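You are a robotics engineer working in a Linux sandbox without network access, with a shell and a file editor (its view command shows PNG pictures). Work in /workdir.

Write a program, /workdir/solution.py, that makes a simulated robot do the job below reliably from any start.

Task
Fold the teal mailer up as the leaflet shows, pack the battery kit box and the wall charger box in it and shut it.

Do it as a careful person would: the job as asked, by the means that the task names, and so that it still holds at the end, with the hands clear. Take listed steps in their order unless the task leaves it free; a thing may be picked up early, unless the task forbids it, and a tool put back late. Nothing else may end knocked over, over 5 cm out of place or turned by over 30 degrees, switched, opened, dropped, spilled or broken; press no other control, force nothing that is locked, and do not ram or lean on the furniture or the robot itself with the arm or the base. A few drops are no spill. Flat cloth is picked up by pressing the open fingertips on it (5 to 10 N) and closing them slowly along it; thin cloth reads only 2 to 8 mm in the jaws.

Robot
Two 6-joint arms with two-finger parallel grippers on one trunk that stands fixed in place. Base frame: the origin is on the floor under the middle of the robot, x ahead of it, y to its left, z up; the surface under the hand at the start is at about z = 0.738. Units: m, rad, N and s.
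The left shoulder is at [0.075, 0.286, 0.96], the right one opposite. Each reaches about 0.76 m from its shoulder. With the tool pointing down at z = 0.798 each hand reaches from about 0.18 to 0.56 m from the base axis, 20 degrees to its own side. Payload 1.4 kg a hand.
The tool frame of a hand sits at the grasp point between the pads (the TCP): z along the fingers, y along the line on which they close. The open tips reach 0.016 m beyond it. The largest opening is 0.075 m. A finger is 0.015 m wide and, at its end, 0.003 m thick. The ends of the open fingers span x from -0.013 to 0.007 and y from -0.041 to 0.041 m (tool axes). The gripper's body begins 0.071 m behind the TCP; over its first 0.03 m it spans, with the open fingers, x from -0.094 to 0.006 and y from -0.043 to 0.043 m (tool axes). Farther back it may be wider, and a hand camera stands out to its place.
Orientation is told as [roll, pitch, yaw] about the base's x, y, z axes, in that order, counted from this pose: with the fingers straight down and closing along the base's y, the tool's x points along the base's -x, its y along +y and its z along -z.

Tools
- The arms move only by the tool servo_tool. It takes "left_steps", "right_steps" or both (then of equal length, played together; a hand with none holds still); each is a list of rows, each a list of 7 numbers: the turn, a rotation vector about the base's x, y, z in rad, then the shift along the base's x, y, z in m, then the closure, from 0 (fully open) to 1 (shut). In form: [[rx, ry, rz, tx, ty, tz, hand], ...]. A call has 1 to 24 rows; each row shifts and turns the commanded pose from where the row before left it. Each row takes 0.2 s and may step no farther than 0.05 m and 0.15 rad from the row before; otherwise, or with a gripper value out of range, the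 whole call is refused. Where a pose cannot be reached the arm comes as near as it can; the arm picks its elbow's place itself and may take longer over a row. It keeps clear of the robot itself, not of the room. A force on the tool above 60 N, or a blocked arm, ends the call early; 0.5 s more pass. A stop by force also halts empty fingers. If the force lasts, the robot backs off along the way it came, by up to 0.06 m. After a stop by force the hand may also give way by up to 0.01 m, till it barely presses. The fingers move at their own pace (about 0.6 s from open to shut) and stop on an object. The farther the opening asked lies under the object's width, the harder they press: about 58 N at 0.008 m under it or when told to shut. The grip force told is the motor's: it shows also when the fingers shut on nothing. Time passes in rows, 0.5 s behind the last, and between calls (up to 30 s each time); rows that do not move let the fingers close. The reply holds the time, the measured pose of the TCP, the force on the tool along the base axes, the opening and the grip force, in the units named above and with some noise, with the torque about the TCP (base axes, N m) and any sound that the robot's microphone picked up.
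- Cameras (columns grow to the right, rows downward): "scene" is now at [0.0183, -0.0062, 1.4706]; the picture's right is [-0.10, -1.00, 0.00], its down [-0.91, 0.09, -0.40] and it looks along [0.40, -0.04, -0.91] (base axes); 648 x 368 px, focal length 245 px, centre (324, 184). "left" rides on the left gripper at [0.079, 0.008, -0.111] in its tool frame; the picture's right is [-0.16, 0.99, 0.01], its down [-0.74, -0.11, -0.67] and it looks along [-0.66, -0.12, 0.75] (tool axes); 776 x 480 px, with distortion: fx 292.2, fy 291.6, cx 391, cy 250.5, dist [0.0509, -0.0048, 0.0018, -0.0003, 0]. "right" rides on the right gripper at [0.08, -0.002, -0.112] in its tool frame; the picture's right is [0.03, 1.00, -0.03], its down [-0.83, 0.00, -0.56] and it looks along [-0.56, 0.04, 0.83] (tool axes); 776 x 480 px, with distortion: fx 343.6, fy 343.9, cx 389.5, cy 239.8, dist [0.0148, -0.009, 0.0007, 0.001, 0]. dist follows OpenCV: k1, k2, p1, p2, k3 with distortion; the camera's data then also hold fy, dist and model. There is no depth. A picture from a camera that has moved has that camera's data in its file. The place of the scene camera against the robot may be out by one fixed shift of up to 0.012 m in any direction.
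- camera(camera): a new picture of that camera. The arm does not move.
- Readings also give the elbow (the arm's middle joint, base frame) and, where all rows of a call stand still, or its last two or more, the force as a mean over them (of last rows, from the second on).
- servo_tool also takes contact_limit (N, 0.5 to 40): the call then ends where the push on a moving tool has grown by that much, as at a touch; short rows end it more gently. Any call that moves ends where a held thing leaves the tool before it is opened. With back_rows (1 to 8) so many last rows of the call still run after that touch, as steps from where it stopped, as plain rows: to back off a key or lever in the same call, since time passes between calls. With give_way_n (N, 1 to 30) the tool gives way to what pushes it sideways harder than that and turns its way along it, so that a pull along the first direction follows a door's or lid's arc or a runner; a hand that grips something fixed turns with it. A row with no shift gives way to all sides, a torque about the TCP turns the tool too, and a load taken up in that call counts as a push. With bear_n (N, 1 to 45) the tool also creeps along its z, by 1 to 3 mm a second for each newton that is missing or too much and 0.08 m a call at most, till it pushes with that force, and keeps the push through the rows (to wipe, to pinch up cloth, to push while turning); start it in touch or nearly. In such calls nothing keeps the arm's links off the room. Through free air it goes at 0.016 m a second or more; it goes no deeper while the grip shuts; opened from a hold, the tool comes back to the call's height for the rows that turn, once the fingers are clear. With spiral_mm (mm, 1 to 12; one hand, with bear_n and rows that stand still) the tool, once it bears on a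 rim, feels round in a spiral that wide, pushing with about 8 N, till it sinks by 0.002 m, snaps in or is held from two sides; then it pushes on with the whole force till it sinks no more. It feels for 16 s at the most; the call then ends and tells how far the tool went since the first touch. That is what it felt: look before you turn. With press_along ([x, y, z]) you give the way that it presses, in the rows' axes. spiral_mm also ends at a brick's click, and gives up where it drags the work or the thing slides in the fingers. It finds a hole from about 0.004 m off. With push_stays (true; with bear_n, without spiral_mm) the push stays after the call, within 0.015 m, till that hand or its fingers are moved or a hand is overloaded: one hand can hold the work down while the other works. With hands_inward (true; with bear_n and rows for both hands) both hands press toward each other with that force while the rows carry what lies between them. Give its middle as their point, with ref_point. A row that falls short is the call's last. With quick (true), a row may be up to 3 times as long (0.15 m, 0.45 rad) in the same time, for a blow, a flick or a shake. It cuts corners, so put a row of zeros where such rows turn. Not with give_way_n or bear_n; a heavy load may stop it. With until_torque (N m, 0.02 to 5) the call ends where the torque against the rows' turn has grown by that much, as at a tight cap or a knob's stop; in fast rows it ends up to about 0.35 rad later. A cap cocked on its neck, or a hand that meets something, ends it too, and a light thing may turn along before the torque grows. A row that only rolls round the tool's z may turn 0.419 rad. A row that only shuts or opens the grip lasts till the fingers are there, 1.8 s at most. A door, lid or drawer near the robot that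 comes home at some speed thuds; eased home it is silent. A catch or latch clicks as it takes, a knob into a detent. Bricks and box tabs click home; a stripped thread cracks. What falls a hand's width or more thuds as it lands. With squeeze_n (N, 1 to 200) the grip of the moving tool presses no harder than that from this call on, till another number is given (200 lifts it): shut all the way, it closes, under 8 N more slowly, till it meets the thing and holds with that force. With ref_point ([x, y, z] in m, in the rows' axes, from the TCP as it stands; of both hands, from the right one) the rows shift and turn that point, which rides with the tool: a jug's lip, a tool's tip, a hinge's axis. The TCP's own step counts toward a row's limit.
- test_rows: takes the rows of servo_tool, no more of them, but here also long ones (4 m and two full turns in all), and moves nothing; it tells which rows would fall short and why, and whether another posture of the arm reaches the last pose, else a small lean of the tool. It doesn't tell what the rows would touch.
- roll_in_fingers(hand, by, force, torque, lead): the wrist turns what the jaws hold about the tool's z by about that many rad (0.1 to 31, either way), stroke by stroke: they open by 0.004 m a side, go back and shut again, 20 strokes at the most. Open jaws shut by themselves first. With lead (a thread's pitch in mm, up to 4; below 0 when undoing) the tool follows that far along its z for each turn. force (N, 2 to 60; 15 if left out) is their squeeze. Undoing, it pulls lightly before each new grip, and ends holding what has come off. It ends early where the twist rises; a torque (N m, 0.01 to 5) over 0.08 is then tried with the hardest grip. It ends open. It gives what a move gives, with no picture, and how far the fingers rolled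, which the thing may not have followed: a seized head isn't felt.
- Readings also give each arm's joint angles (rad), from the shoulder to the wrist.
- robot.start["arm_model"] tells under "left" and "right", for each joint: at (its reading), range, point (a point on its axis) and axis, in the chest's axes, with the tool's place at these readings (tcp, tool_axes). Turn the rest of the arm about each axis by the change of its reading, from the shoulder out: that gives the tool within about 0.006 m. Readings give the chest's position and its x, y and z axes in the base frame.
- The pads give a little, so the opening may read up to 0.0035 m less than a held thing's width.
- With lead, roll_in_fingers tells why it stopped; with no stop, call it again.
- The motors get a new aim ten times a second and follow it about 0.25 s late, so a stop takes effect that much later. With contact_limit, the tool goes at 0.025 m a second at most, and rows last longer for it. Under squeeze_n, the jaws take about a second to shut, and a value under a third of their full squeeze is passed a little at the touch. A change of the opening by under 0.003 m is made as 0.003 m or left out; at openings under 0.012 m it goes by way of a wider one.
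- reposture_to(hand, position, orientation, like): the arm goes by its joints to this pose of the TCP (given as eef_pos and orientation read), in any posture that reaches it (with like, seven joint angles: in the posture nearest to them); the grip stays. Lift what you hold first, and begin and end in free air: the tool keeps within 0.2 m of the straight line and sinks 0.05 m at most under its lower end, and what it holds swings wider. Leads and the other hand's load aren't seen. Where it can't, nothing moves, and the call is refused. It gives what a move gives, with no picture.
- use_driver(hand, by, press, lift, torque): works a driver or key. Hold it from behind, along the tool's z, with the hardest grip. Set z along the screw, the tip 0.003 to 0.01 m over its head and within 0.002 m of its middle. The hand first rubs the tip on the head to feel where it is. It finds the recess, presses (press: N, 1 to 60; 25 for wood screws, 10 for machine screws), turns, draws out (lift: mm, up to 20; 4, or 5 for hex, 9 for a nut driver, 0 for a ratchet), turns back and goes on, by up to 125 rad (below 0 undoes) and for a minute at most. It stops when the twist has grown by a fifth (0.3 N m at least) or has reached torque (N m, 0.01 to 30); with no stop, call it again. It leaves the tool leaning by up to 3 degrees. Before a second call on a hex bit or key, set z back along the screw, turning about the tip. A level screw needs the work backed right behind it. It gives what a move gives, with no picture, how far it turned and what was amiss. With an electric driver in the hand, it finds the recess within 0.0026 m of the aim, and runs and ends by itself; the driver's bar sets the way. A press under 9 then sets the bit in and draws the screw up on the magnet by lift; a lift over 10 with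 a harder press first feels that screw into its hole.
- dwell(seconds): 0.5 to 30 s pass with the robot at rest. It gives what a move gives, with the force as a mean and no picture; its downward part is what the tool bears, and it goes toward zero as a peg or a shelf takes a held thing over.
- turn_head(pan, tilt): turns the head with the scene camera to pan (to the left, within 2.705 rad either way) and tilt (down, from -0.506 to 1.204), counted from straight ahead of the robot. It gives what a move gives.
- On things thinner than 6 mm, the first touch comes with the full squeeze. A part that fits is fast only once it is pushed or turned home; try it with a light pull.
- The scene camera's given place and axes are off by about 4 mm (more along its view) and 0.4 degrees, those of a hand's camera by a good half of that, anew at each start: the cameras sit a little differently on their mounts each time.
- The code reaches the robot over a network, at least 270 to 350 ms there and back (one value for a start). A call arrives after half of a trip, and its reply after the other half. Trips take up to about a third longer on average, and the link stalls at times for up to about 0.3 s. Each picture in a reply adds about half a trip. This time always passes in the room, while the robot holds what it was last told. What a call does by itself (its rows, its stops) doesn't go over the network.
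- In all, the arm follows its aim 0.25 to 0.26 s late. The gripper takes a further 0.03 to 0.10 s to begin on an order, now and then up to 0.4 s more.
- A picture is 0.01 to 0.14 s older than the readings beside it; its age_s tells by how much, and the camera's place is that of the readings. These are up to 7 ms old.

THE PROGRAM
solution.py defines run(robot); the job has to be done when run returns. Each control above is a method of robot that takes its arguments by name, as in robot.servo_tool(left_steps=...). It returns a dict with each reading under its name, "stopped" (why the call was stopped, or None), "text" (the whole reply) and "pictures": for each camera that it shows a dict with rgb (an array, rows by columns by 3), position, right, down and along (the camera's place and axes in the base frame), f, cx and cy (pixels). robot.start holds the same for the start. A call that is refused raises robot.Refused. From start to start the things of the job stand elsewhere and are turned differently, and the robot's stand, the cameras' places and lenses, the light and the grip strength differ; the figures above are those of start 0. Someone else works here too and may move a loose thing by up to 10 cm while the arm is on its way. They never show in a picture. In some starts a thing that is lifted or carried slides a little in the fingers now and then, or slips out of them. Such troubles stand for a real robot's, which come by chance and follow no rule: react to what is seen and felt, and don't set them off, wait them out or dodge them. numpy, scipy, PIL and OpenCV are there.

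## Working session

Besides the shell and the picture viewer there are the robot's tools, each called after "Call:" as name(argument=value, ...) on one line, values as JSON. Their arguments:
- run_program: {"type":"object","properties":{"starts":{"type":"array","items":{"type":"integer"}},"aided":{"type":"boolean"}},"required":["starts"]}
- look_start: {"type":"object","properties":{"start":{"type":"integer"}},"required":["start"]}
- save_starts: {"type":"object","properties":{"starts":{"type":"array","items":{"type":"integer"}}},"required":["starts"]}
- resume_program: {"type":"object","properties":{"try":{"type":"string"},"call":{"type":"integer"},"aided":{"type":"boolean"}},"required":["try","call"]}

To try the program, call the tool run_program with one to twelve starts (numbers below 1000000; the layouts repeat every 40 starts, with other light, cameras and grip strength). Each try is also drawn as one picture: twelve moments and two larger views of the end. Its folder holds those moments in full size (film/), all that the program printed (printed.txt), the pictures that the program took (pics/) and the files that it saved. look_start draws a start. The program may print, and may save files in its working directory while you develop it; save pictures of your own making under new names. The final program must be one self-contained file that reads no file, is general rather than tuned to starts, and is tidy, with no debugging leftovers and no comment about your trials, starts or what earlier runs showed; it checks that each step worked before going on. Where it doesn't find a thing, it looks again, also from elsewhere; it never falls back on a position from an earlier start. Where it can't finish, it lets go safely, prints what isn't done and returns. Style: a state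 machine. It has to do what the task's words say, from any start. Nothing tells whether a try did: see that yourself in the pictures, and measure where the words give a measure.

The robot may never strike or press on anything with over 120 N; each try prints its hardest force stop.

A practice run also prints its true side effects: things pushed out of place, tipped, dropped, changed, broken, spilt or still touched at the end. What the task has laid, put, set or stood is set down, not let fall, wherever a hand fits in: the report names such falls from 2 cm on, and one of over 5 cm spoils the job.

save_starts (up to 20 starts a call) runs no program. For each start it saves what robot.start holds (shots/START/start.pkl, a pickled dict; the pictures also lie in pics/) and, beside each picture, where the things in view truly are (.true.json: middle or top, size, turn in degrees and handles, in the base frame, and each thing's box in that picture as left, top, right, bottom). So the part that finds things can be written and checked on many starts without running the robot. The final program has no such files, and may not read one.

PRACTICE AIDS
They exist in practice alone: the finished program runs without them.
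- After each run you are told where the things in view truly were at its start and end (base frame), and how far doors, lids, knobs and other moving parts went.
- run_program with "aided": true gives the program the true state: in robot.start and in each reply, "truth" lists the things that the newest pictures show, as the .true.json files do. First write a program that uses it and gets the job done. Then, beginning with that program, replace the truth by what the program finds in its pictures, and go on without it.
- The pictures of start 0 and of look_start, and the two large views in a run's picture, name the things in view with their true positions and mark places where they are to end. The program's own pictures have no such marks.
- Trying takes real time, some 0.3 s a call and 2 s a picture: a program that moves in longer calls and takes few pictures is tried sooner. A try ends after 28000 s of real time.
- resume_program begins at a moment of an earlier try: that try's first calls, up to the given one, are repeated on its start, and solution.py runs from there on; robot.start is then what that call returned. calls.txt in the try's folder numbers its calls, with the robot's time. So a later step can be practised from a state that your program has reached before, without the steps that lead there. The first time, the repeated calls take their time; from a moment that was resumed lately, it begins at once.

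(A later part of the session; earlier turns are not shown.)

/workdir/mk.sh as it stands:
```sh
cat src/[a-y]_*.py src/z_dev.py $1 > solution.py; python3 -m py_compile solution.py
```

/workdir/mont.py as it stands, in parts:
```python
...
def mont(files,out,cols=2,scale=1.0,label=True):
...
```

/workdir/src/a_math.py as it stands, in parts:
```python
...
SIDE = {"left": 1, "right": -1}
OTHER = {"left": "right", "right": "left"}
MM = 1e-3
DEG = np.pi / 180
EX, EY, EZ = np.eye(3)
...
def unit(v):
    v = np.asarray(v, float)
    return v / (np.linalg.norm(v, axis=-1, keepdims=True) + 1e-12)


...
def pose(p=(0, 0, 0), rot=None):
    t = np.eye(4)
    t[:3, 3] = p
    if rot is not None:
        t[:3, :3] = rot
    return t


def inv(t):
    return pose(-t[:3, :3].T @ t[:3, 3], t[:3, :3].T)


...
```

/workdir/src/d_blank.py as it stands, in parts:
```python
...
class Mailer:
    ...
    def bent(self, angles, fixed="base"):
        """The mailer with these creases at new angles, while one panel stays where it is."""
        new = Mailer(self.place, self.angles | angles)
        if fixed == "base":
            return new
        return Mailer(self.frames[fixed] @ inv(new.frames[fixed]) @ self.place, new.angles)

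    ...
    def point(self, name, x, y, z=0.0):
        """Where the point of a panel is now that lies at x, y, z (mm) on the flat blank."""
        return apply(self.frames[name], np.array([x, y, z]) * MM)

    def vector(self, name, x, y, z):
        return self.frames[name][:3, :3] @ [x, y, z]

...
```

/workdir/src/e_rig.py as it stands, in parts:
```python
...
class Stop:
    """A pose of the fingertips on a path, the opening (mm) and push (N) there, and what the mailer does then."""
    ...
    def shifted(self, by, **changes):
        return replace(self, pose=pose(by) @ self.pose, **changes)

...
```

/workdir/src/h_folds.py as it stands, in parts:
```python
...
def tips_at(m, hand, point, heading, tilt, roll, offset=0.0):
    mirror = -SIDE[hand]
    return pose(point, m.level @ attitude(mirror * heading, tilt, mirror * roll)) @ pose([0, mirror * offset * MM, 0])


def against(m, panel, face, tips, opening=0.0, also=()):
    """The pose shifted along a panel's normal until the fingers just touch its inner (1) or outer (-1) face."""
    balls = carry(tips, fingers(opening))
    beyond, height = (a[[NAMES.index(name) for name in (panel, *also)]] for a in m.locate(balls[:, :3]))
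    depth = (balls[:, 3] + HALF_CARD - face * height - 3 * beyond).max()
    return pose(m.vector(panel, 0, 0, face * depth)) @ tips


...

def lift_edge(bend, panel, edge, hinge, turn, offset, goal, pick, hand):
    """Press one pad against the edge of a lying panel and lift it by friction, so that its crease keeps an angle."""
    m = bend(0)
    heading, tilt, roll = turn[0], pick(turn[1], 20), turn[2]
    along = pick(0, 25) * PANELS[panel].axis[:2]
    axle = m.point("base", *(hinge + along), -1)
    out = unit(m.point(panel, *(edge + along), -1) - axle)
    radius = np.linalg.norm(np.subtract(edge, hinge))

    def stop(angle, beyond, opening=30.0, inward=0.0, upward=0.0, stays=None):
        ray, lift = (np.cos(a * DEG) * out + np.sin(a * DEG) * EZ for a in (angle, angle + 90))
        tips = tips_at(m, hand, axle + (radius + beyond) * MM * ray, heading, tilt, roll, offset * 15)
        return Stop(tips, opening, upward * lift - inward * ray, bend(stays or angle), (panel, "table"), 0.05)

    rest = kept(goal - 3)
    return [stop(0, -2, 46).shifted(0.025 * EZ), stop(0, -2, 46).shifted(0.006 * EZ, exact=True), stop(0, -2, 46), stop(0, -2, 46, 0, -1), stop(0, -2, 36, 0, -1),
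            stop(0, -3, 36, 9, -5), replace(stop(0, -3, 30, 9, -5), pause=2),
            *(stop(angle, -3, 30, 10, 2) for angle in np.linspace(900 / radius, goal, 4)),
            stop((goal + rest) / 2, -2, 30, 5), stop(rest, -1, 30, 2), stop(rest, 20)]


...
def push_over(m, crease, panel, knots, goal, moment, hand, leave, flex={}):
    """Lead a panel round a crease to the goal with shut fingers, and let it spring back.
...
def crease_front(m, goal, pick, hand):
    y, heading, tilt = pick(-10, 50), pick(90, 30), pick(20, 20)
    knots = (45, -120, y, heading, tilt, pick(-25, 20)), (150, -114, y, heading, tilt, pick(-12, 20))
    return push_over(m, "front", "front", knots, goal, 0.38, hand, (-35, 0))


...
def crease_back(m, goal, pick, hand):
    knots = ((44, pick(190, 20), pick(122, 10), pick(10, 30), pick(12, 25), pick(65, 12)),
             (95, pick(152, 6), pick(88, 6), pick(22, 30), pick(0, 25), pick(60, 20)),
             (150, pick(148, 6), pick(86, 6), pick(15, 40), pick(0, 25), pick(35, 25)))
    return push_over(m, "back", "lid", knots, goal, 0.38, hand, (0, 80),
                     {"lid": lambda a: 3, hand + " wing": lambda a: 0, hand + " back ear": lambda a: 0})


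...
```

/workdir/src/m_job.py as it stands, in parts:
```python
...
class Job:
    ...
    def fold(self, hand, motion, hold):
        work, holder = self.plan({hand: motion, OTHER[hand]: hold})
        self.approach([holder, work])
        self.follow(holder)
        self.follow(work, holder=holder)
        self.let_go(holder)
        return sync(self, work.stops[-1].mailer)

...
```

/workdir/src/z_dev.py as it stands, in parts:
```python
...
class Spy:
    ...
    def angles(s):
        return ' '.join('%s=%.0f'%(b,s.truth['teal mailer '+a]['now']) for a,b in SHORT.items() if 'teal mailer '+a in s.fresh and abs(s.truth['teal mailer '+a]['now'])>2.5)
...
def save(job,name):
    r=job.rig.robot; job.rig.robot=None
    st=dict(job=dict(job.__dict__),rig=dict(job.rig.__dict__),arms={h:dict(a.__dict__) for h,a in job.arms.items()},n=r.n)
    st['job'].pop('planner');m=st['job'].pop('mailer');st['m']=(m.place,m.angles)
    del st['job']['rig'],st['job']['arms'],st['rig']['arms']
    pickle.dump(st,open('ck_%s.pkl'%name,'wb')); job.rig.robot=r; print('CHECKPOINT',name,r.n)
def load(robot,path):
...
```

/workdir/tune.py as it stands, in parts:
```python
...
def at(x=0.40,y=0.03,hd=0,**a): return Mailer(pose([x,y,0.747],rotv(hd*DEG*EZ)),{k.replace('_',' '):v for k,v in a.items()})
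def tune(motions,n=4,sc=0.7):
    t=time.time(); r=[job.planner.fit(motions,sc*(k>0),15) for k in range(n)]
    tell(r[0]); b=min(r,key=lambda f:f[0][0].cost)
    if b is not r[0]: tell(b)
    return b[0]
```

```bash
cd /workdir && cat src/m_job.py src/z_dev.py exp/e14.py; cat dry.py tune.py
```

```text
# ---------------------------------------------------------------- the job

class Job:
    def __init__(self, robot):
        self.rig = Rig(robot)
        self.arms = self.rig.arms
        self.planner = Planner(self.arms)
        self.box = None
        self.mailer = None

    def plan(self, motions):
        """Fit the motions to the room; where that is tight, try from other figures too."""
        best = self.planner.fit(motions)
        for _ in range(3):
            if best[1] > 0.004:
                best = min(best, self.planner.fit(motions, 0.6), key=lambda fit: fit[1])
        tell(best)
        return best[0]

    def travel(self, goals, openings):
        """Bring the arms to these joint angles and openings, one after the other."""
        def go(hand, q):
            arm = self.arms[hand]
            room = self.planner.lacks(self.planner.bodies(hand, arm.goal_q, openings[hand]), self.mailer).max() < 0.002
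            for opening in [openings[hand]] * int(room) + [arm.opening]:
                route = self.planner.route(hand, q, opening, self.mailer)
                if route:
                    self.rig.open_to(hand, opening)
                    self.rig.swing({hand: route})
                    self.rig.open_to(hand, openings[hand])
                    return True
            return False

        waiting = [hand for hand, q in goals.items() if not go(hand, q)]
        if waiting and (waiting[1:] or len(goals) == 1) and not np.any(self.arms[OTHER[waiting[0]]].push):
            openings.setdefault(OTHER[waiting[0]], 0.0)
            go(OTHER[waiting[0]], self.arms[OTHER[waiting[0]]].rest)
        if not all(go(hand, goals[hand]) for hand in waiting):
            raise Trouble("an arm finds no free way")

    def approach(self, paths):
        self.travel({path.hand: path.joints[0] for path in paths}, {path.hand: path.stops[0].opening for path in paths})

    def follow(self, path, first=1, last=None, holder=None):
        """Go along a part of a path; the holding hand braces against the push."""
        stops = path.stops[first:last]
        cuts = [0] + [k + 1 for k, stop in enumerate(stops[:-1]) if stop.exact or stop.tell] + [len(stops)]
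        for a, b in zip(cuts, cuts[1:]):
            moves = {path.hand: stops[a:b]}
            if holder:
                held = holder.stops[-1]
                moves[holder.hand] = [replace(held, force=held.force - np.multiply(stop.force, [0.5, 0.5, 0]))
                                      for stop in stops[a:b]]
            self.rig.move(moves)
            if stops[b - 1].exact and np.any(stops[b - 1].force):
                self.rig.press_on(path.hand)
            elif stops[b - 1].exact:
                self.rig.settle([path.hand])
            if stops[b - 1].tell: show(self, "at", [path.hand])

    def fold(self, hand, motion, hold):
        work, holder = self.plan({hand: motion, OTHER[hand]: hold})
        self.approach([holder, work])
        self.follow(holder)
        self.follow(work, holder=holder)
        self.let_go(holder)
        return sync(self, work.stops[-1].mailer)

    def let_go(self, holder):
        self.rig.move({holder.hand: holder.stops[-2::-1]})

    def find_blank(self):
        rig = self.rig
        rig.swing({hand: [self.arms[hand].rest] for hand in HANDS})
        rig.call("turn_head", pan=0.2, tilt=1.05)
        view = rig.look("scene")
        box, score = search_blank(view, 0.74)
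        spread = np.r_[0.05, 0.05, 0.02, 0.05, 0.05, 0.05]
        camera, cov, count = camera_over_blank(view, inv(box) @ view.pose, spread, (10, 5, 3))
        box = view.pose @ inv(camera)
        self.box = pose(box[:3, 3], rotv(np.arctan2(box[1, 0], box[0, 0]) * EZ))
        spread = np.r_[np.full(3, 0.01), np.full(3, 0.005)]
        camera, cov, count = camera_over_blank(view, inv(self.box) @ view.pose, spread, (5, 3, 3))
        rig.scene_fix = inv(view.pose) @ self.box @ camera
        print("blank", score, count, self.box[:3, 3])

    def survey_poses(self, hand):
        """Joint angles from which the hand's camera sees much of the blank, spread over the working space."""
        arm, side, out = self.arms[hand], SIDE[hand], []
        for x, y, z, turn, tilt, roll in ((-0.02, 0.06, 0.19, 0, -5, 0), (-0.10, 0.20, 0.09, 30, 15, 15), (0.10, 0.20, 0.10, -50, 20, -10),
                                          (0.14, 0.03, 0.12, -20, 0, 20), (0.04, -0.08, 0.10, 60, 0, -20), (-0.10, -0.06, 0.09, 20, 15, 0), (-0.06, 0.08, 0.08, -70, -10, 0)):
            for shrink in (0, 0.04, 0.08, 0.12, 0.16, 0.2):
                p = apply(self.box, [x, side * y, z])
                away = p[:2] - arm.points[0, :2]
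                p[:2] -= unit(away) * shrink * np.sign(np.linalg.norm(away) - 0.35)
                p[0] = max(p[0], 0.28)
                bearing = np.arctan2(away[1], away[0])
                target = pose(p, attitude(bearing / DEG + side * turn, tilt + 100 * shrink, side * roll))
                q, miss = arm.solve(target, np.array([-side * bearing, 0.5, 1.5, 1.0, 1.57, 0]))
                if miss < 1e-3 and q[2] > 0.6 and arm.chain(q)[1][3:, 0].min() > 0.22:
                    out.append(q)
                    break
        return out

    def calibrate(self):
        rig = self.rig
        for hand in HANDS:
            arm = self.arms[hand]
            arm.opening = 0.0
            for q in self.survey_poses(hand):
                rig.swing({hand: [q]})
                view = rig.look(hand)
                first = len(arm.sightings) < 1
                spread = np.r_[np.full(3, 0.02), np.full(3, 0.1 if first else 0.05)]
                camera, cov, count = camera_over_blank(view, inv(self.box) @ view.pose, spread, (70, 40, 20, 10, 5, 4)[0 if first else 1:])
                if count > 70:
                    whiten = np.linalg.inv(np.linalg.cholesky(2 * cov + np.diag(np.repeat([0.0005, 0.0015], 3) ** 2)))
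                    arm.sightings.append((arm.q, arm.way, arm.load(arm.q), self.box @ camera, whiten))
                    fit = arm.calibrate()
                print(hand, count, np.round(gap(view.pose, self.box @ camera)[0] / MM, 1), np.round(gap(arm.goal, arm.tip)[0] / MM, 1), np.round((arm.q-arm.goal_q)*1000))
            print(np.round(fit, 1))
            rig.swing({hand: [self.arms[hand].rest]})


import pickle, time, os, traceback
np.set_printoptions(precision=1, suppress=True, linewidth=200)
SHORT={'front wall':'F','back wall':'B','lid':'lid','tuck flap':'tuck'}
for _s in ('left','right'):
    for _a,_b in (('front ear','FE'),('back ear','BE'),('outer wall','O'),('wall top','T'),('inner wall','I'),('lid wing','W')): SHORT[_s+' '+_a]=_s[0]+_b
class Spy:
    def __init__(s, robot, n=0):
        s.r=robot; s.n=n; s.start=robot.start; s.Refused=robot.Refused; s.truth={}; s.log=[]; s.note(robot.start); s.last=robot.start
    def note(s, r):
        s.fresh=set()
        for t in r.get('truth') or []: s.truth[t['name']]=t; s.fresh.add(t['name'])
    def __getattr__(s, name):
        f=getattr(s.r,name)
        def g(**k):
            s.n+=1; r=f(**k); s.note(r); s.last=r
            for l in r['text'].split('\n'):
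                if not any(l.startswith(p) for p in ('left_','right_','time_s','chest','head pan','left joints','right joints','taken')): print('   [%d] %s'%(s.n,l))
            return r
        return g
    def angles(s):
        return ' '.join('%s=%.0f'%(b,s.truth['teal mailer '+a]['now']) for a,b in SHORT.items() if 'teal mailer '+a in s.fresh and abs(s.truth['teal mailer '+a]['now'])>2.5)
    def box(s):
        t=s.truth.get('teal mailer'); return '' if t is None else '%s %s t%s'%(t['centre'],t['yaw'],t['tilt'])
def save(job,name):
    r=job.rig.robot; job.rig.robot=None
    st=dict(job=dict(job.__dict__),rig=dict(job.rig.__dict__),arms={h:dict(a.__dict__) for h,a in job.arms.items()},n=r.n)
    st['job'].pop('planner');m=st['job'].pop('mailer');st['m']=(m.place,m.angles)
    del st['job']['rig'],st['job']['arms'],st['rig']['arms']
    pickle.dump(st,open('ck_%s.pkl'%name,'wb')); job.rig.robot=r; print('CHECKPOINT',name,r.n)
def load(robot,path):
    st=pickle.load(open(path if path[0]=='/' else '/workdir/'+path,'rb'))
    class R0: start=pickle.load(open('/workdir/shots/0/start.pkl','rb'))
    job=Job(R0); job.__dict__.update(st['job']); job.rig.__dict__.update(st['rig'])
    for h,d in st['arms'].items(): job.arms[h].__dict__.update(d)
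    job.mailer=Mailer(*st['m']) if 'm' in st else Mailer(job.box); job.planner.table=job.box[2,3]-HALF_CARD
    for a in job.arms.values():
        if 'grip' in a.__dict__: a.opening=75*(1-a.__dict__.pop('grip'))
    job.rig.robot=Spy(robot,st['n']) if robot else None
    if 'job' in getattr(robot,'__dict__',{}): robot.job=job
    return job
def show(job,tag,hands=HANDS):
    s=job.rig.robot; o='%d %s'%(s.n,tag)
    for h in hands:
        a=job.arms[h]; B=inv(job.box)
        f=lambda v:','.join('%.1f'%x for x in v)
        o+=' |%s %s e%s F%s'%(h[0],f((B@a.tip)[:3,3]*1000),f(B[:3,:3]@gap(a.goal,a.tip)[0]*1000),','.join('%.0f'%x for x in B[:3,:3]@a.force))+(' w%.1f'%(a.width*1000) if a.width>0 else '')
    b=s.box(); print(o,'|',s.angles(),b if b!=getattr(job,'_lb',None) else ''); job._lb=b
def P(job,x,y,z,heading,tilt=0,roll=0): return job.box@pose(np.array([x,y,z])*MM,attitude(heading,tilt,roll))
def F(job,*f): return job.box[:3,:3]@np.array(f,float)
def joints(job,h):
    a=job.arms[h];r=job.rig.robot.last
    print('    dq',(a.q-a.aim_q+(a.lag_terms(a.q)*a.lag)[:,:2].sum(1))*1000,'tau',np.round(a.jacobian(a.q)[1].T@np.r_[r[h+'_force'],r[h+'_moment']],2).tolist())
TRUE={n:'teal mailer '+{'front':'front wall','back':'back wall','flap':'tuck flap'}.get(n,n.replace('wing','lid wing').replace('outer','outer wall').replace('inner','inner wall').replace('top','wall top')) for n in PANELS if n!='base'}
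def true_mailer(S):
    m=Mailer(np.eye(4),{n:S.truth[t]['now'] for n,t in TRUE.items() if t in S.truth})
    A,B=[],[]
    for n,c in (('base',(0,0)),('front',(-101,0)),('back',(101,0)),('lid',(200.5,0)),('left outer',(0,142.9)),('right outer',(0,-142.9)),('left top',(0,180.8)),('right top',(0,-180.8))):
        t=TRUE.get(n,'-')
        if t in S.fresh and (n!='lid' or TRUE['back'] in S.fresh) and ('top' not in n or TRUE[n.replace('top','outer')] in S.fresh): A.append(m.point(n,*c)); B.append(S.truth[t]['centre'])
    if 'teal mailer' in S.fresh:
        t=S.truth['teal mailer']; A.append(np.zeros(3)); B.append(t['centre'])
        if len(A)<3: return Mailer(pose(t['centre'],rotv((t['yaw']+90)*DEG*EZ)@rotv(t['tilt']*DEG*EY)),m.angles)
    if len(A)<3: return None
    A,B=np.array(A),np.array(B); a,b=A-A.mean(0),B-B.mean(0)
    R=Rotation.align_vectors(np.vstack([b,[0,0,0.01]]),np.vstack([a,[0,0,0.01]]))[0].as_matrix()
    if R[2,2]>np.cos(2*DEG): R=rotv(np.arctan2(cross(a,b)[:,2].sum(),(a*b)[:,:2].sum())*EZ)
    return Mailer(pose(B.mean(0)-R@A.mean(0),R),m.angles)
def sync(job,predicted=None):
    S=job.rig.robot; fresh=set(); pics=[]
    for c in ('left','right','scene'):
        v=job.rig.look(c); fresh|=S.fresh; pics.append((c,S.last['pictures'][c],v.pose))
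    S.fresh=fresh
    m=true_mailer(job.rig.robot)
    if m is None:
        print('no truth',job.rig.robot.fresh); job.mailer=predicted or job.mailer
    else:
        if not hasattr(job,'off'): job.off=job.box@inv(m.place)
        p=job.off@m.place
        if p[2,2]>0.9999: p[2,3]=job.box[2,3]; job.box=p
        job.mailer=Mailer(p,(predicted or job.mailer).angles|{n:a for n,a in m.angles.items() if TRUE[n] in job.rig.robot.fresh})
        pickle.dump(dict(pics=pics,place=p,angles=job.mailer.angles,fresh=[n for n in TRUE if TRUE[n] in fresh],balls=[a.balls(a.q,a.opening) for a in job.arms.values()],truth={n:S.truth[n] for n in fresh},off=job.off),open('sight_%03d.pkl'%S.n,'wb'))
        print('sync',np.round(p[:3,3]*1000),'hd %.1f tilt %.1f'%(job.mailer.heading/DEG,np.arccos(min(1,p[2,2]))/DEG),job.rig.robot.angles())
    return job.mailer
def tell(best):
    w=best[0][0]
    print("plan", *["%s%s%s"%(p.hand[0], str(np.round(p.values).astype(int).tolist()).replace(' ',''), " ".join("%s%d@%d" % (n, l.max() / MM, l.argmax()) for n, l in zip("RMTDO", p.lacks.T) if l.max() > 0.002)) for p in best[0]], 'B%d@%d'%(w.between.max()/MM,w.between.argmax()),'c%.1f'%w.cost)
def run(robot):
    job=load(robot,'/workdir/runs/036_start35/ck_b.pkl'); rig=job.rig
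    m=job.mailer
    H=lambda s:partial(hold_down,job.mailer,s+' inner',((0,15),(200,10)),((85,30),(35,12),(0,0)),opening=75,force=28)
    m=job.fold('right',partial(crease_back,m,152),H('left'))
    m=job.fold('right',partial(crease_front,m,152),H('left')); save(job,'a')
    for h in ('right','left'):
        m=job.fold(h,partial(crease_back_ear,m,158),H(OTHER[h]))
        m=job.fold(h,partial(twist_front_ear,m,158),H(OTHER[h])); save(job,h)
import sys,io,contextlib
exec(compile(open('solution.py').read(),'solution.py','exec'))
os.chdir('tmp')
class Fake:
    class Refused(Exception): pass
    def __init__(s): s.job=None; s.start=pickle.load(open('/workdir/shots/0/start.pkl','rb')); s.t=0; s.n=0; s.warn={}
    def reply(s):
        r=dict(stopped=None,text='time_s',pictures={})
        for h,a in s.job.arms.items():
            T=a.chain(a.goal_q)[0];r[h+'_eef_pos']=T[:3,3];r[h+'_orientation']=Rotation.from_matrix(T[:3,:3]@TOOL_DOWN).as_euler('xyz')
            r[h+'_joint angles']=np.insert(a.goal_q,2,0);r[h+'_force']=r[h+'_moment']=[0,0,0];r[h+'_width']=a.opening/1000
        return r
    def servo_tool(s,**k):
        for h in HANDS:
            for row in k.get(h+'_steps',[]):
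                if np.linalg.norm(row[:3])>0.15 or np.linalg.norm(row[3:6])>0.05: print('!! REFUSED',s.job.rig.robot.n,np.linalg.norm(row[:3]),file=sys.stderr)
        s.t+=0.9+0.2*len(k.get('left_steps',k.get('right_steps')))
        if s.warn: print('!!',s.job.rig.robot.n,s.warn,file=sys.stderr); s.warn={}
        return s.reply()
    def dwell(s,**k): return s.reply()
    turn_head=dwell
    def camera(s,camera):
        p=dict(s.start['pictures'][camera])
        if camera!='scene':
            a=s.job.arms[camera];T=a.chain(a.q)[0]@a.mount;p.update(position=T[:3,3],right=T[:3,0],down=T[:3,1],along=T[:3,2])
        return dict(text='taken',stopped=None,pictures={camera:p})
fk=Fake();_play=Rig.play;_row=Arm.row_to;Q={h:[] for h in HANDS}
def row(a,q,*x): Q[a.hand].append((q,a.opening));return _row(a,q,*x)
def play(rig,rows,**o):
    for i in range(max(1,*map(len,Q.values()))):
        B={h:a.balls(*(Q[h][i] if i<len(Q[h]) else (a.goal_q,a.opening))) for h,a in rig.arms.items()}
        c={'arms':ball_gap(*B.values())-0.005}
        for h in HANDS: c[h+' deck']=deck_gap(B[h])-0.017;c[h+' table']=(B[h][:,2]-B[h][:,3]).min()-fk.job.box[2,3]+0.009
        for k,v in c.items():
            if v<0: fk.warn[k]=min(fk.warn.get(k,0),round(v*1000))
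    for h in HANDS: Q[h].clear()
    return _play(rig,rows,**o)
Arm.row_to=row;Rig.play=play
out=io.StringIO()
try:
    with contextlib.redirect_stdout(out): run(fk)
finally:
    print('\n'.join([l for l in out.getvalue().split('\n') if 'miss' in l or l.startswith('plan')][:18]));print('dry time',round(fk.t),'calls',fk.job.rig.robot.n)
from lib import *
job=load(None,'runs/011_start35/ck_cal.pkl')
def at(x=0.40,y=0.03,hd=0,**a): return Mailer(pose([x,y,0.747],rotv(hd*DEG*EZ)),{k.replace('_',' '):v for k,v in a.items()})
def tune(motions,n=4,sc=0.7):
    t=time.time(); r=[job.planner.fit(motions,sc*(k>0),15) for k in range(n)]
    tell(r[0]); b=min(r,key=lambda f:f[0][0].cost)
    if b is not r[0]: tell(b)
    return b[0]
```

```bash
cd /workdir && cat src/c_vision.py lib.py mont.py exp/e15.py; ls runs/040_start35 runs/040_start35/film; ls start0/pics pics
```

```text
# ---------------------------------------------------------------- pictures

def picture_pose(picture):
    axes = np.array([picture["right"], picture["down"], picture["along"]]).T
    return pose(picture["position"], Rotation.from_matrix(axes).as_matrix())


def sample(image, uv):
    uv = uv.astype(np.float32)
    return cv2.remap(image, uv[..., 0], uv[..., 1], cv2.INTER_LINEAR, borderMode=cv2.BORDER_REPLICATE)


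class View:
    """One picture with its camera."""

    def __init__(self, name, picture):
        self.name = name
        self.rgb = np.asarray(picture["rgb"])
        self.size = np.array(self.rgb.shape[1::-1])
        self.focal = np.array([picture["f"], picture.get("fy", picture["f"])])
        self.centre = np.array([picture["cx"], picture["cy"]]) - 0.5
        self.dist = np.array(picture.get("dist", np.zeros(5)), float)
        self.pose = picture_pose(picture)
        self.image = cv2.GaussianBlur(self.rgb.astype(np.float32), (0, 0), 0.6 if name == "scene" else 0.8)
        r, g, b = np.moveaxis(self.image, 2, 0)
        self.light = (r + g + b) / 3
        self.chroma = np.minimum(g, b) - r
        self.teal = self.chroma / (self.light + 20)

    def project(self, points, camera=None):
        camera = self.pose if camera is None else camera
        local = (points - camera[:3, 3]) @ camera[:3, :3]
        depth = np.maximum(local[..., 2], 1e-3)
        x, y = local[..., 0] / depth, local[..., 1] / depth
        r = np.minimum(x * x + y * y, 3.5)
        k1, k2, p1, p2, k3 = self.dist
        scale = 1 + r * (k1 + r * (k2 + r * k3)) + 2 * np.clip(p1 * y + p2 * x, -0.02, 0.02)
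        return np.stack([x * scale + p2 * r, y * scale + p1 * r], -1) * self.focal + self.centre

    def rays(self, uv):
        matrix = np.array([[self.focal[0], 0, self.centre[0]], [0, self.focal[1], self.centre[1]], [0, 0, 1]])
        flat = cv2.undistortPoints(np.asarray(uv, float).reshape(-1, 1, 2), matrix, self.dist)[:, 0]
        return np.c_[flat, np.ones(len(flat))] @ self.pose[:3, :3].T

    def on_level(self, uv, z):
        rays = self.rays(uv)
        return self.pose[:3, 3] + rays * ((z - self.pose[2, 3]) / np.minimum(rays[:, 2:], -1e-3))

    def holds(self, uv, border=2):
        return (uv > border).all(-1) & (uv < self.size - 1 - border).all(-1)


# The outline of the flat blank's left half in mm: x towards the lid, y to the left.
OUTLINE = [
    [(-135.5, 11), (-135.5, 104)], [(-133.3, 106), (-131, 141), (-117.7, 165.7), (-73, 165.7)],
    [(-67.5, 168), (-67.5, 177)], [(-63.5, 178), (-60.5, 249), (60.5, 249), (63.5, 178)],
    [(73, 165.7), (117.7, 165.7), (131, 141), (132.7, 115)],
    [(140, 107), (145, 117), (152, 127), (163, 137), (176, 146.5), (192, 155), (238, 155), (257, 96)],
    [(267, 90.5), (306, 90.5), (314, 89), (321, 84.5), (326, 78), (327.5, 70), (327.5, 0)]]
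HALF_CARD = 1.5 * MM


def outline_points(step=4.0):
    points, normals = [], []
    for line in OUTLINE:
        for a, b in zip(np.array(line[:-1], float), np.array(line[1:], float)):
            count = int(np.linalg.norm(b - a) / step)
            along = unit(b - a)
            for u in (np.arange(count) + 0.5) / count:
                x, y = (a + u * (b - a)) * MM
                for side in (1, -1):
                    points.append([x, side * y, HALF_CARD])
                    normals.append([-along[1], side * along[0], 0])
    return np.array(points), np.array(normals)


def search_blank(view, z):
    """The pose at which the flat blank's outline best matches the teal seen on the level z, and how well."""
    cell = 0.005
    xs, ys = np.arange(-0.2, 1.15, cell), np.arange(-0.8, 1.0, cell)
    grid = np.stack([*np.meshgrid(xs, ys, indexing="ij"), np.full((len(xs), len(ys)), z)], -1)
    uv = view.project(grid)
    teal = ((sample(view.teal, uv) > 0.15) & view.holds(uv)).astype(np.float32)
    points, normals = outline_points()
    best = (-1.0, None)
    for yaw in np.arange(-180, 180, 3) * DEG:
        kernel = np.zeros((145, 145), np.float32)
        for offset, sign in ((-0.012, 1), (-0.03, 1), (0.012, -2)):
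            cells = np.round((points + offset * normals) @ rotv(yaw * EZ).T / cell).astype(int) + 72
            np.add.at(kernel, (cells[:, 0], cells[:, 1]), sign / (2 * len(points)))
        _, score, _, (j, i) = cv2.minMaxLoc(cv2.matchTemplate(teal, kernel, cv2.TM_CCORR))
        if score > best[0]:
            best = (score, pose([xs[i + 72], ys[j + 72], z], rotv(yaw * EZ)))
    return best[1], best[0]


def camera_over_blank(view, camera, spread, reaches):
    """Refine a camera's pose in the flat blank's frame. Gives the pose, its covariance and the edge count."""
    points, normals = outline_points()
    x, count, info = np.zeros(6), 0, np.diag(spread ** -2.0)

    def moved(x):
        return camera @ pose(x[:3], rotv(x[3:]))

    for reach in reaches:
        now = moved(x)
        uv = view.project(points, now)
        across = unit(view.project(points + cross(normals, EZ) * MM, now) - uv)[:, ::-1] * [-1, 1]
        across *= np.sign(((view.project(points + normals * MM, now) - uv) * across).sum(1))[:, None]
        steps = np.arange(-reach - 4, reach + 4.1, 0.5)
        line = uv[:, None] + steps[:, None] * across[:, None]
        chroma, light, teal = (sample(a, line) for a in (view.chroma, view.light, view.teal))
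        inside = view.holds(line)
        drop = (chroma[:, 6:-10] - chroma[:, 10:-6]) * (inside[:, :-16] & inside[:, 16:])
        drop *= (light[:, 16:] > 0.8 * light[:, :-16]) & (teal[:, :-16] > teal[:, 16:] + 0.15)
        best = (drop * np.exp(-0.5 * (steps[8:-8] / reach) ** 2)).argmax(1)
        near = np.clip(best[:, None] + np.arange(-2, 3), 0, drop.shape[1] - 1)
        peak = np.take_along_axis(drop, near, 1)
        good = (peak[:, 2] > 6) & ((points - now[:3, 3]) @ now[:3, 2] > 0.03)
        if good.sum() < 20:
            return now, np.linalg.inv(info), 0
        peak = np.maximum(peak - 0.5 * peak[:, 2:3], 1e-6)
        found = (uv + ((peak * steps[8:-8][near]).sum(1) / peak.sum(1))[:, None] * across)[good]

        def misfit(x):
            return ((view.project(points[good], moved(x)) - found) * across[good]).sum(1)

        for _ in range(5):
            miss = misfit(x)
            slopes = np.array([(misfit(x + 1e-5 * e) - miss) / 1e-5 for e in np.eye(6)]).T
            scale = max(reach / 6, 0.7)
            weight = 1 / (scale ** 2 + miss ** 2)
            info = slopes.T @ (slopes * weight[:, None]) + np.diag(spread ** -2.0)
            x = x - np.linalg.solve(info, slopes.T @ (weight * miss) + x / spread ** 2)
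        count = int((np.abs(misfit(x)) < 1.2).sum())
    return moved(x), np.linalg.inv(info), count

import glob
for _f in sorted(glob.glob('/workdir/src/[a-z]_*.py')): exec(compile(open(_f).read(),_f,'exec'))
from mont import mont
import sys,cv2,numpy as np
def mont(files,out,cols=2,scale=1.0,label=True):
    ims=[]
    for f in files:
        im=cv2.imread(f) if isinstance(f,str) else f
        if scale!=1: im=cv2.resize(im,None,fx=scale,fy=scale,interpolation=cv2.INTER_AREA if scale<1 else cv2.INTER_CUBIC)
        if label and isinstance(f,str): cv2.putText(im,'/'.join(f.split('/')[-3:])[-40:],(3,12),0,0.4,(0,255,255),1)
        ims.append(im)
    h=max(i.shape[0] for i in ims);w=max(i.shape[1] for i in ims)
    rows=(len(ims)+cols-1)//cols
    M=np.zeros((rows*h,cols*w,3),np.uint8)
    for k,im in enumerate(ims):
        M[k//cols*h:k//cols*h+im.shape[0],k%cols*w:k%cols*w+im.shape[1]]=im
    cv2.imwrite(out,M)
if __name__=='__main__':
    mont(sys.argv[4:],sys.argv[1],int(sys.argv[2]),float(sys.argv[3]))
def run(robot):
    job=load(robot,'/workdir/runs/036_start35/ck_d.pkl'); rig=job.rig; S=rig.robot
    m=job.mailer
    H=partial(hold_down,m,'left inner',((0,15),(200,10)),((85,30),(35,12),(0,0)),opening=75,force=28)
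    def inner(pick,hand):
        t=(pick(20,20),pick(55,20),0)
        def st(a):
            n=m.bent({'back':a}); return Stop(against(n,'lid',1,tips_at(m,hand,n.point('lid',240,-30),*t)),0,mailer=n,touch=('lid',))
        return [st(a) for a in (85,70,65,60,55,80,45,80,30,80)]
    def outer(pick,hand):
        t=(pick(10,20),pick(15,20),pick(70,20))
        def st(a):
            n=m.bent({'back':a}); return Stop(against(n,'right wing',-1,tips_at(m,hand,n.point('right wing',235,-118),*t)),0,mailer=n,touch=('lid','right wing'))
        s=[st(a) for a in (35,70,80,55,90,100,55,110,120,135,145,130,110,90,55)]
        return [s[0].shifted([0,-0.07,0])]+s
    g=lambda n:'%.1f'%S.truth[TRUE[n]]['now'] if TRUE[n] in S.fresh else '?'
    for k,f in enumerate((inner,outer)):
        w,h=job.plan({'right':f,'left':H})
        if k==0: job.approach([h,w]); job.follow(h); rig.look('right')
        else: job.mailer=m.bent({'back':62}); job.approach([w])
        o=[]
        for i in range(1,len(w.stops)):
            job.follow(w,i,i+1); o.append('%s/%s'%(g('back'),g('lid'))+('/'+g('right wing'))*k)
        print(' '.join(o))
runs/040_start35:
calls.txt
ck_a.pkl
ck_left.pkl
ck_right.pkl
film
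film.png
pics
printed.txt
sight_084.pkl
sight_094.pkl
sight_104.pkl
sight_115.pkl
sight_126.pkl
sight_137.pkl
solution.py

runs/040_start35/film:
00_173s.png
01_191s.png
02_203s.png
03_219s.png
04_245s.png
05_259s.png
06_274s.png
07_292s.png
08_327s.png
09_349s.png
10_373s.png
11_382s.png
pics:

start0/pics:
000_left.json
000_left.png
000_right.json
000_right.png
000_scene.json
000_scene.png
```

View /workdir/start0/pics/000_scene.png

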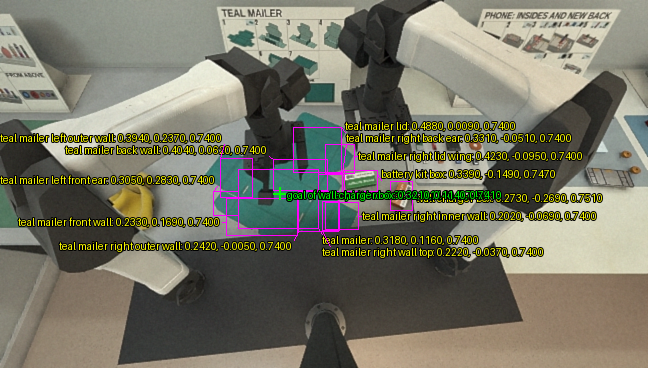

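View /workdir/runs/040_start35/film.png

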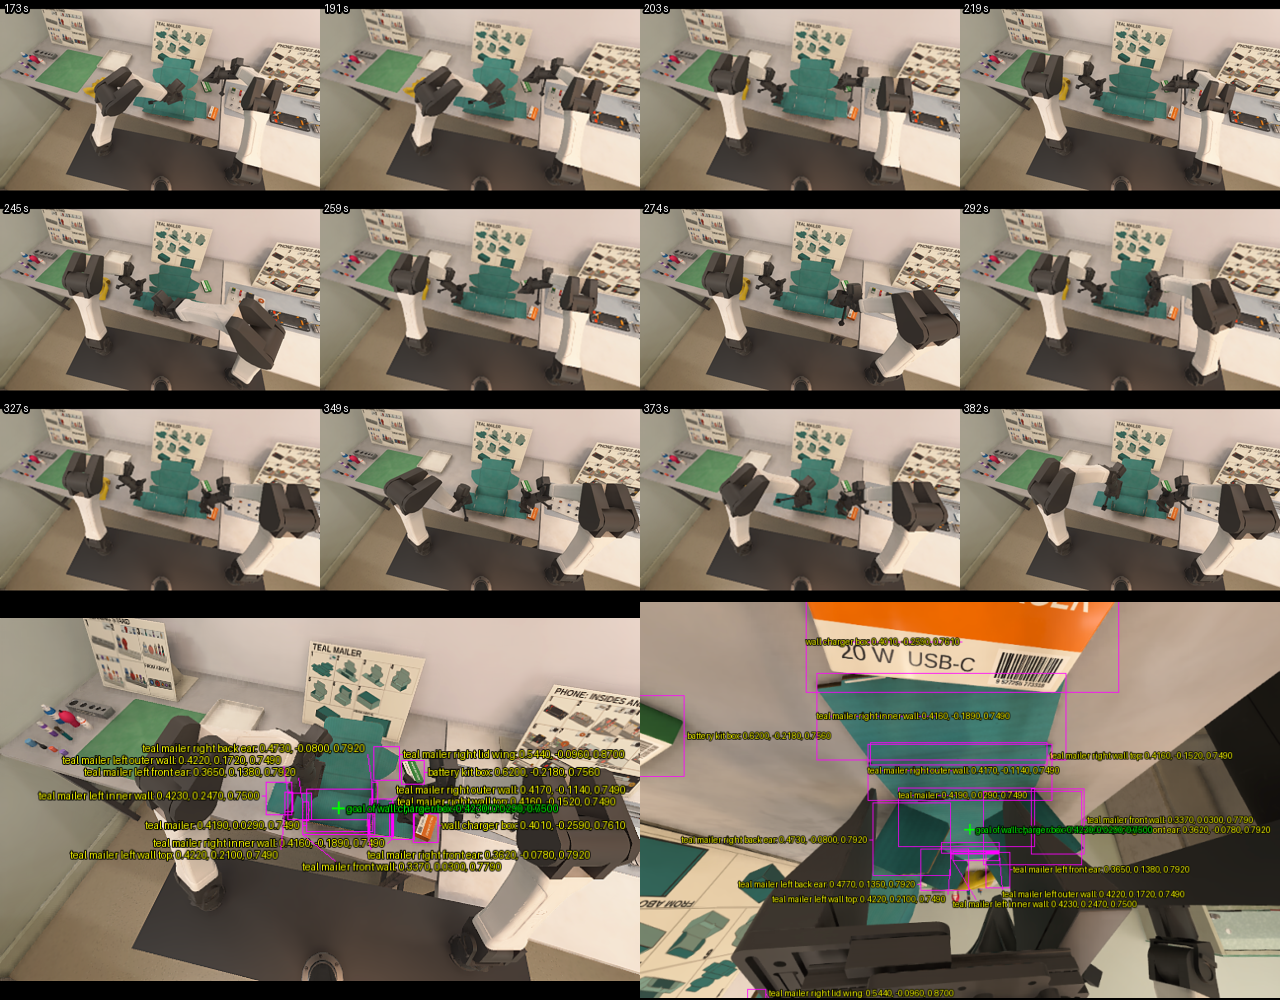

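```bash
cd /workdir && ls runs/011_start35/pics | head -20; python3 - <<'E'
import cv2,glob
f=sorted(glob.glob('runs/011_start35/pics/*left.png'))
print(f)
from mont import mont
mont([f[1],f[-2]],'tmp/m.png',2,0.8)
E
```

```text
000_left.json
000_left.png
000_right.json
000_right.png
000_scene.json
000_scene.png
003_scene.json
003_scene.png
005_left.json
005_left.png
008_left.json
008_left.png
010_left.json
010_left.png
013_left.json
013_left.png
015_left.json
015_left.png
018_left.json
018_left.png
['runs/011_start35/pics/000_left.png', 'runs/011_start35/pics/005_left.png', 'runs/011_start35/pics/008_left.png', 'runs/011_start35/pics/010_left.png', 'runs/011_start35/pics/013_left.png', 'runs/011_start35/pics/015_left.png', 'runs/011_start35/pics/018_left.png', 'runs/011_start35/pics/020_left.png']
```

View /workdir/tmp/m.png

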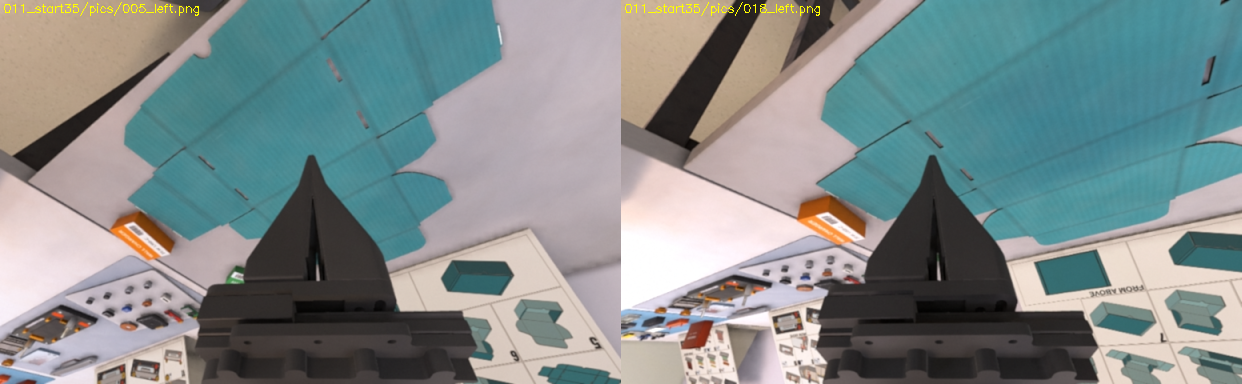

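```bash
cd /workdir && for r in 036 037 038 039 040; do echo == $r; grep -B1 -A2 -E "plan r\[-?[0-9]+,[0-9]+,-?[0-9]+,-?[0-9]+,-?[0-9]+\]" runs/${r}_start35/printed.txt | cut -c1-170 | head -8; done; python3 - <<'E'
from lib import *
job=load(None,'runs/011_start35/ck_cal.pkl')
print(job.arms['right'].low.round(2).tolist(),job.arms['right'].high.round(2).tolist())
E
```

```text
== 036
CHECKPOINT c 82
plan r[43,97,42,-21,-6] l[31,77,70,40,-8]M2@1 B8@7 c10.7
87 pre | F=138 B=74 lFE=-4 lBE=-1 rFE=-4 rBE=-1 [0.426, 0.026, 0.749] -88.0 t0
90 at |r -54.0,-52.5,14.6 e-21.2,-8.9,-15.0 F-4,1,0 | F=114 B=74 lFE=-1 lBE=-1 rFE=-1 rBE=-1 
== 037
sync [422.  22. 747.] hd 2.8 tilt 0.0 lid=13 lFE=-1 lBE=-1 rBE=-1 rW=11
plan r[-10,90,25,-25,-15] l[0,200,85,35,0] B-5@0 c0.0
106 at |r -21.7,-7.2,3.4 e1.0,-17.2,-22.3 F-3,-2,0 | F=58 B=83 lid=13 lFE=-1 lBE=-1 rFE=-1 rBE=-1 
sync [422.  22. 747.] hd 2.8 tilt 0.0 F=58 B=83 lid=13 lFE=-1 lBE=-1 rFE=-1 rW=11
== 038
== 039
sync [416.  25. 747.] hd -0.6 tilt 0.0 rW=7
plan r[-10,90,20,-25,-12] l[0,200,85,35,0] B-5@0 c0.0
89 at |r -15.6,12.2,18.5 e5.5,1.9,3.5 F-5,-1,21 | F=162 B=39 lFE=-72 rFE=-72 
sync [416.  25. 747.] hd -0.7 tilt 0.0 F=90 B=39 lFE=-36 rFE=-36
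== 040
sync [416.  25. 747.] hd -0.7 tilt 0.0 lBE=-12 rBE=-12 rW=7
plan r[-10,90,20,-25,-12] l[0,200,85,35,0] B-5@0 c0.0
89 at |r -18.8,-7.7,7.9 e7.3,-17.7,-17.6 F-3,-2,1 | F=61 B=81 lBE=-12 rBE=-12 
sync [416.  25. 747.] hd -0.6 tilt 0.0 F=59 B=81 lBE=-12 rW=7
[-2.58, -1.54, 0.03, -1.54, 0.03, -2.06] [3.02, 2.06, 3.05, 1.54, 3.11, 2.06]
```

```bash
cd /workdir && python3 - <<'E'
import re
s=open('src/h_folds.py').read()
s=s.replace("y, heading, tilt = pick(-10, 50), pick(90, 30), pick(20, 20)","y, heading, tilt = pick(-35, 12), pick(90, 30), pick(20, 20)")
s=s.replace('knots, goal, 0.38, hand, (-35, 0))','knots, goal, 0.28, hand, (-35, 0))')
s+='''

def lift_side(m, pick, hand):
    y = SIDE[hand]
    return lift_edge(lambda a: m.bent({hand + " outer": a}), hand + " inner", (0, y * 249), (0, y * 108.4), (0, 15, 10), 1,
                     30, pick, hand, 8)


def fold_side(m, pick, hand):
    """Stand the side up with shut fingers; then one finger rolls the inner wall over while the other backs the outer."""
    outer, top, inner = (f"{hand} {name}" for name in ("outer", "top", "inner"))
    side, x, first, last, lean = SIDE[hand], pick(-8, 20), pick(15, 25), pick(22, 15), pick(55, 8)
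    touch = (outer, top, inner, hand + " front ear", hand + " back ear", "table")

    def shape(up, over):
        return m.bent({outer: up, top: (crest := np.interp(over, [0, 50, 155, 180], [0, 22, 25, 80])), inner: over - crest})

    def pushed(up, over, y, force, opening=0.0, roll=lean, **changes):
        now = shape(up, over)
        tips = tips_at(m, hand, now.point(inner, x, side * y), 0, np.interp(up, [0, 90], [first, last]), roll, -opening / 2)
        tips = against(now, inner, -1, tips, opening)
        tips[2, 3] = max(tips[2, 3], m.place[2, 3] + 0.002)
        return Stop(tips, opening, now.vector(inner, 0, 0, force), now, touch, 0.06, **changes)

    def pinched(over, **changes):
        now = shape(90, over)
        a, b = now.point(outer, x, side * 146, -1.5), now.point(inner, x, side * 219, -1.5)
        roll = np.arcsin(unit(b - a)[2]) / DEG
        return Stop(tips_at(m, hand, (a + b) / 2, 0, last, roll), np.linalg.norm(b - a) / MM, -3 * EZ, now, touch, 0.05, **changes)

    up, over = m.angles[outer], m.angles[top] + m.angles[inner]
    before = pushed(up, over, 264, 0)
    before.pose[2, 3] = m.place[2, 3] + 0.003
    shut = replace(pinched(180), opening=0, pause=3, tell=True)
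    free = replace(shut, opening=40, force=(0, 0, 0))
    return [before.shifted(0.03 * EZ), replace(before, exact=True), pushed(up, over, 243, 0), pushed(25, 10, 238, 2, tell=True),
            pushed(45, 12, 234, 2.5), pushed(65, 12, 230, 2.5, tell=True), pushed(86, 12, 224, 2.5), pushed(88, 15, 222, 3, 60, pause=2, tell=True),
            pushed(90, 45, 220, 4, 60, 50, tell=True), pushed(90, 70, 219, 4, 60, 45, tell=True), *(pinched(over, tell=True) for over in (95, 120, 145, 165)), shut,
            free, free.shifted(0.05 * EZ, tell=False)]
'''
s=s.replace("offset, goal, pick, hand):","offset, goal, pick, hand, leeway=25):").replace("along = pick(0, 25)","along = pick(0, leeway)")
open('src/h_folds.py','w').write(s)
E
cat > tmp/t.py <<'E'
exec(open('tune.py').read())
A=dict(front=81,back=81,left_front_ear=85,left_back_ear=85,right_front_ear=85,right_back_ear=85)
m=at(**A)
H=lambda m:partial(hold_down,m,'base',((-10,25),(25,30)),((40,60),(25,20),(15,30)))
tune({'right':partial(lift_side,m),'left':H(m)},2)
m=at(right_outer=8,**A)
p=tune({'right':partial(fold_side,m),'left':H(m)},3)
for s in p[0].stops: print((inv(m.place)@s.pose)[:3,3]*1000,round(s.opening))
m=at(left_outer=8,**A)
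p=tune({'left':partial(fold_side,m),'right':H(m)},3)
E
time python3 tmp/t.py 2>&1 || (PYTHONPATH=. python3 tmp/t.py)
```

```text
plan r[15,0] l[-10,25,40,25,15] B0@0 c1.2
plan r[17,-1] l[-12,25,42,21,9] B-1@0 c0.4
plan r[-11,15,18,55]M4@14 l[-9,27,39,27,15] B0@14 c2.9
plan r[-9,18,18,57]M4@14 l[-13,25,49,28,14] B0@14 c2.9
[  -8.9 -257.1   33. ] 0
[  -8.9 -257.1    3. ] 0
[  -8.9 -242.8   10.6] 0
[  -8.9 -224.5   58.2] 0
[  -8.9 -191.9   93.7] 0
[  -8.9 -153.9  112.7] 0
[  -8.9 -111.1  115.6] 0
[  -8.9 -121.8   88.3] 60
[  -8.9 -102.3   80. ] 60
[ -8.9 -95.2  68.5] 60
[ -8.9 -90.4  55.7] 53
[ -8.9 -92.3  48.4] 41
[ -8.9 -97.1  42.6] 27
[  -8.9 -101.4   39.1] 17
[  -8.9 -105.    36.5] 0
[  -8.9 -105.    36.5] 40
[  -8.9 -105.    86.5] 40
plan l[-8,15,22,55]R105@4 M5@14 T12@4 r[-10,25,40,25,15] B2@14 c70.9
plan l[-3,10,18,56]M4@14 r[-15,28,67,30,11] B0@0 c3.0
real	0m10.771s
user	0m10.909s
sys	0m0.052s
```

```bash
cd /workdir && sed -i 's/^from lib import \*/import sys; sys.path.insert(0,"\/workdir")\nfrom lib import */' tune.py && python3 - <<'E'
s=open('src/h_folds.py').read()
s=s.replace('''    return push_over(m, "back", "lid", knots, goal, 0.38,''','''    return push_over(m, "back", "lid", knots, goal, 0.34 if goal > 100 else 0.15,''')
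open('src/h_folds.py','w').write(s)
E
cat > exp/e16.py <<'E'
def run(robot):
    job=load(robot,'/workdir/runs/036_start35/ck_b.pkl'); rig=job.rig
    m=job.mailer
    H=lambda s:partial(hold_down,job.mailer,s+' inner',((0,15),(200,10)),((85,30),(35,12),(0,0)),opening=75,force=28)
    HB=lambda:partial(hold_down,job.mailer,'base',((-12,25),(25,30)),((45,60),(26,20),(12,30)))
    m=job.fold('right',partial(crease_back,m,155),H('left'))
    m=job.fold('right',partial(crease_front,m,155),H('left')); save(job,'a')
    for h in ('right','left'):
        m=job.fold(h,partial(crease_back_ear,m,158),H(OTHER[h]))
        m=job.fold(h,partial(twist_front_ear,m,158),H(OTHER[h]))
    m=job.fold('left',partial(crease_back,m,93),H('right')); save(job,'b')
    m=job.fold('left',partial(lift_side,m),HB()); save(job,'c')
    m=job.fold('left',partial(fold_side,m),HB()); save(job,'d')
E
sh mk.sh exp/e16.py; python3 dry.py
```

```text
plan r[186,128,2,12,73,152,88,16,6,74,145,85,12,6,37]R3@13 M5@11 l[2,197,83,39,0] B-1@9 c5.6
plan r[-35,90,20,-25,-12] l[0,200,85,35,0] B-5@0 c0.0
plan r[85,-8,7,61,84,5,44,25,85,50,36,-22,20] l[0,200,85,35,0] B-5@0 c0.8
plan r[7,13] l[0,200,85,35,0] B-5@0 c0.7
plan l[85,-4,15,43,84,8,43,28,84,51,39,-17,23] r[0,200,85,35,0] B-5@0 c1.6
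plan l[9,9] r[0,198,74,34,0] B0@0 c0.9
plan l[184,113,20,27,55,158,83,13,-1,45,154,92,52,24,58]R52@13 M10@10 r[0,200,85,35,0] B-5@0 c55.7
miss left 0.02597060349649601 [-0.   1.5  0.1  1.5  0.8 -0.3]
miss left 0.030746026972741362 [-0.   1.5  0.1  1.5  0.8 -0.3]
miss left 0.035602429264142386 [ 0.   1.5  0.1  1.5  0.7 -0.3]
miss left 0.04044884123191651 [ 0.   1.5  0.1  1.5  0.7 -0.2]
miss left 0.04542800340041255 [ 0.1  1.5  0.1  1.5  0.7 -0.2]
miss left 0.050756741921660894 [ 0.1  1.5  0.1  1.5  0.7 -0.2]
miss left 0.050222483490313226 [ 0.1  1.5  0.1  1.5  0.7 -0.1]
miss left 0.25982853232431563 [ 0.1  2.   0.1  1.5  0.7 -0.1]
miss left 0.2588323390497521 [ 0.1  2.   0.1  1.5  0.7 -0.2]
miss left 0.25892417189868433 [ 0.1  2.   0.1  1.5  0.7 -0.2]
miss left 0.2590174268253968 [ 0.1  2.   0.1  1.5  0.7 -0.2]
dry time 243 calls 178!! 139 {'left table': -138}
!! 140 {'left table': -139}
!! 142 {'left table': -139}
!! 146 {'left table': -139}
!! 147 {'left table': -139}
!! 148 {'left table': -134}
```

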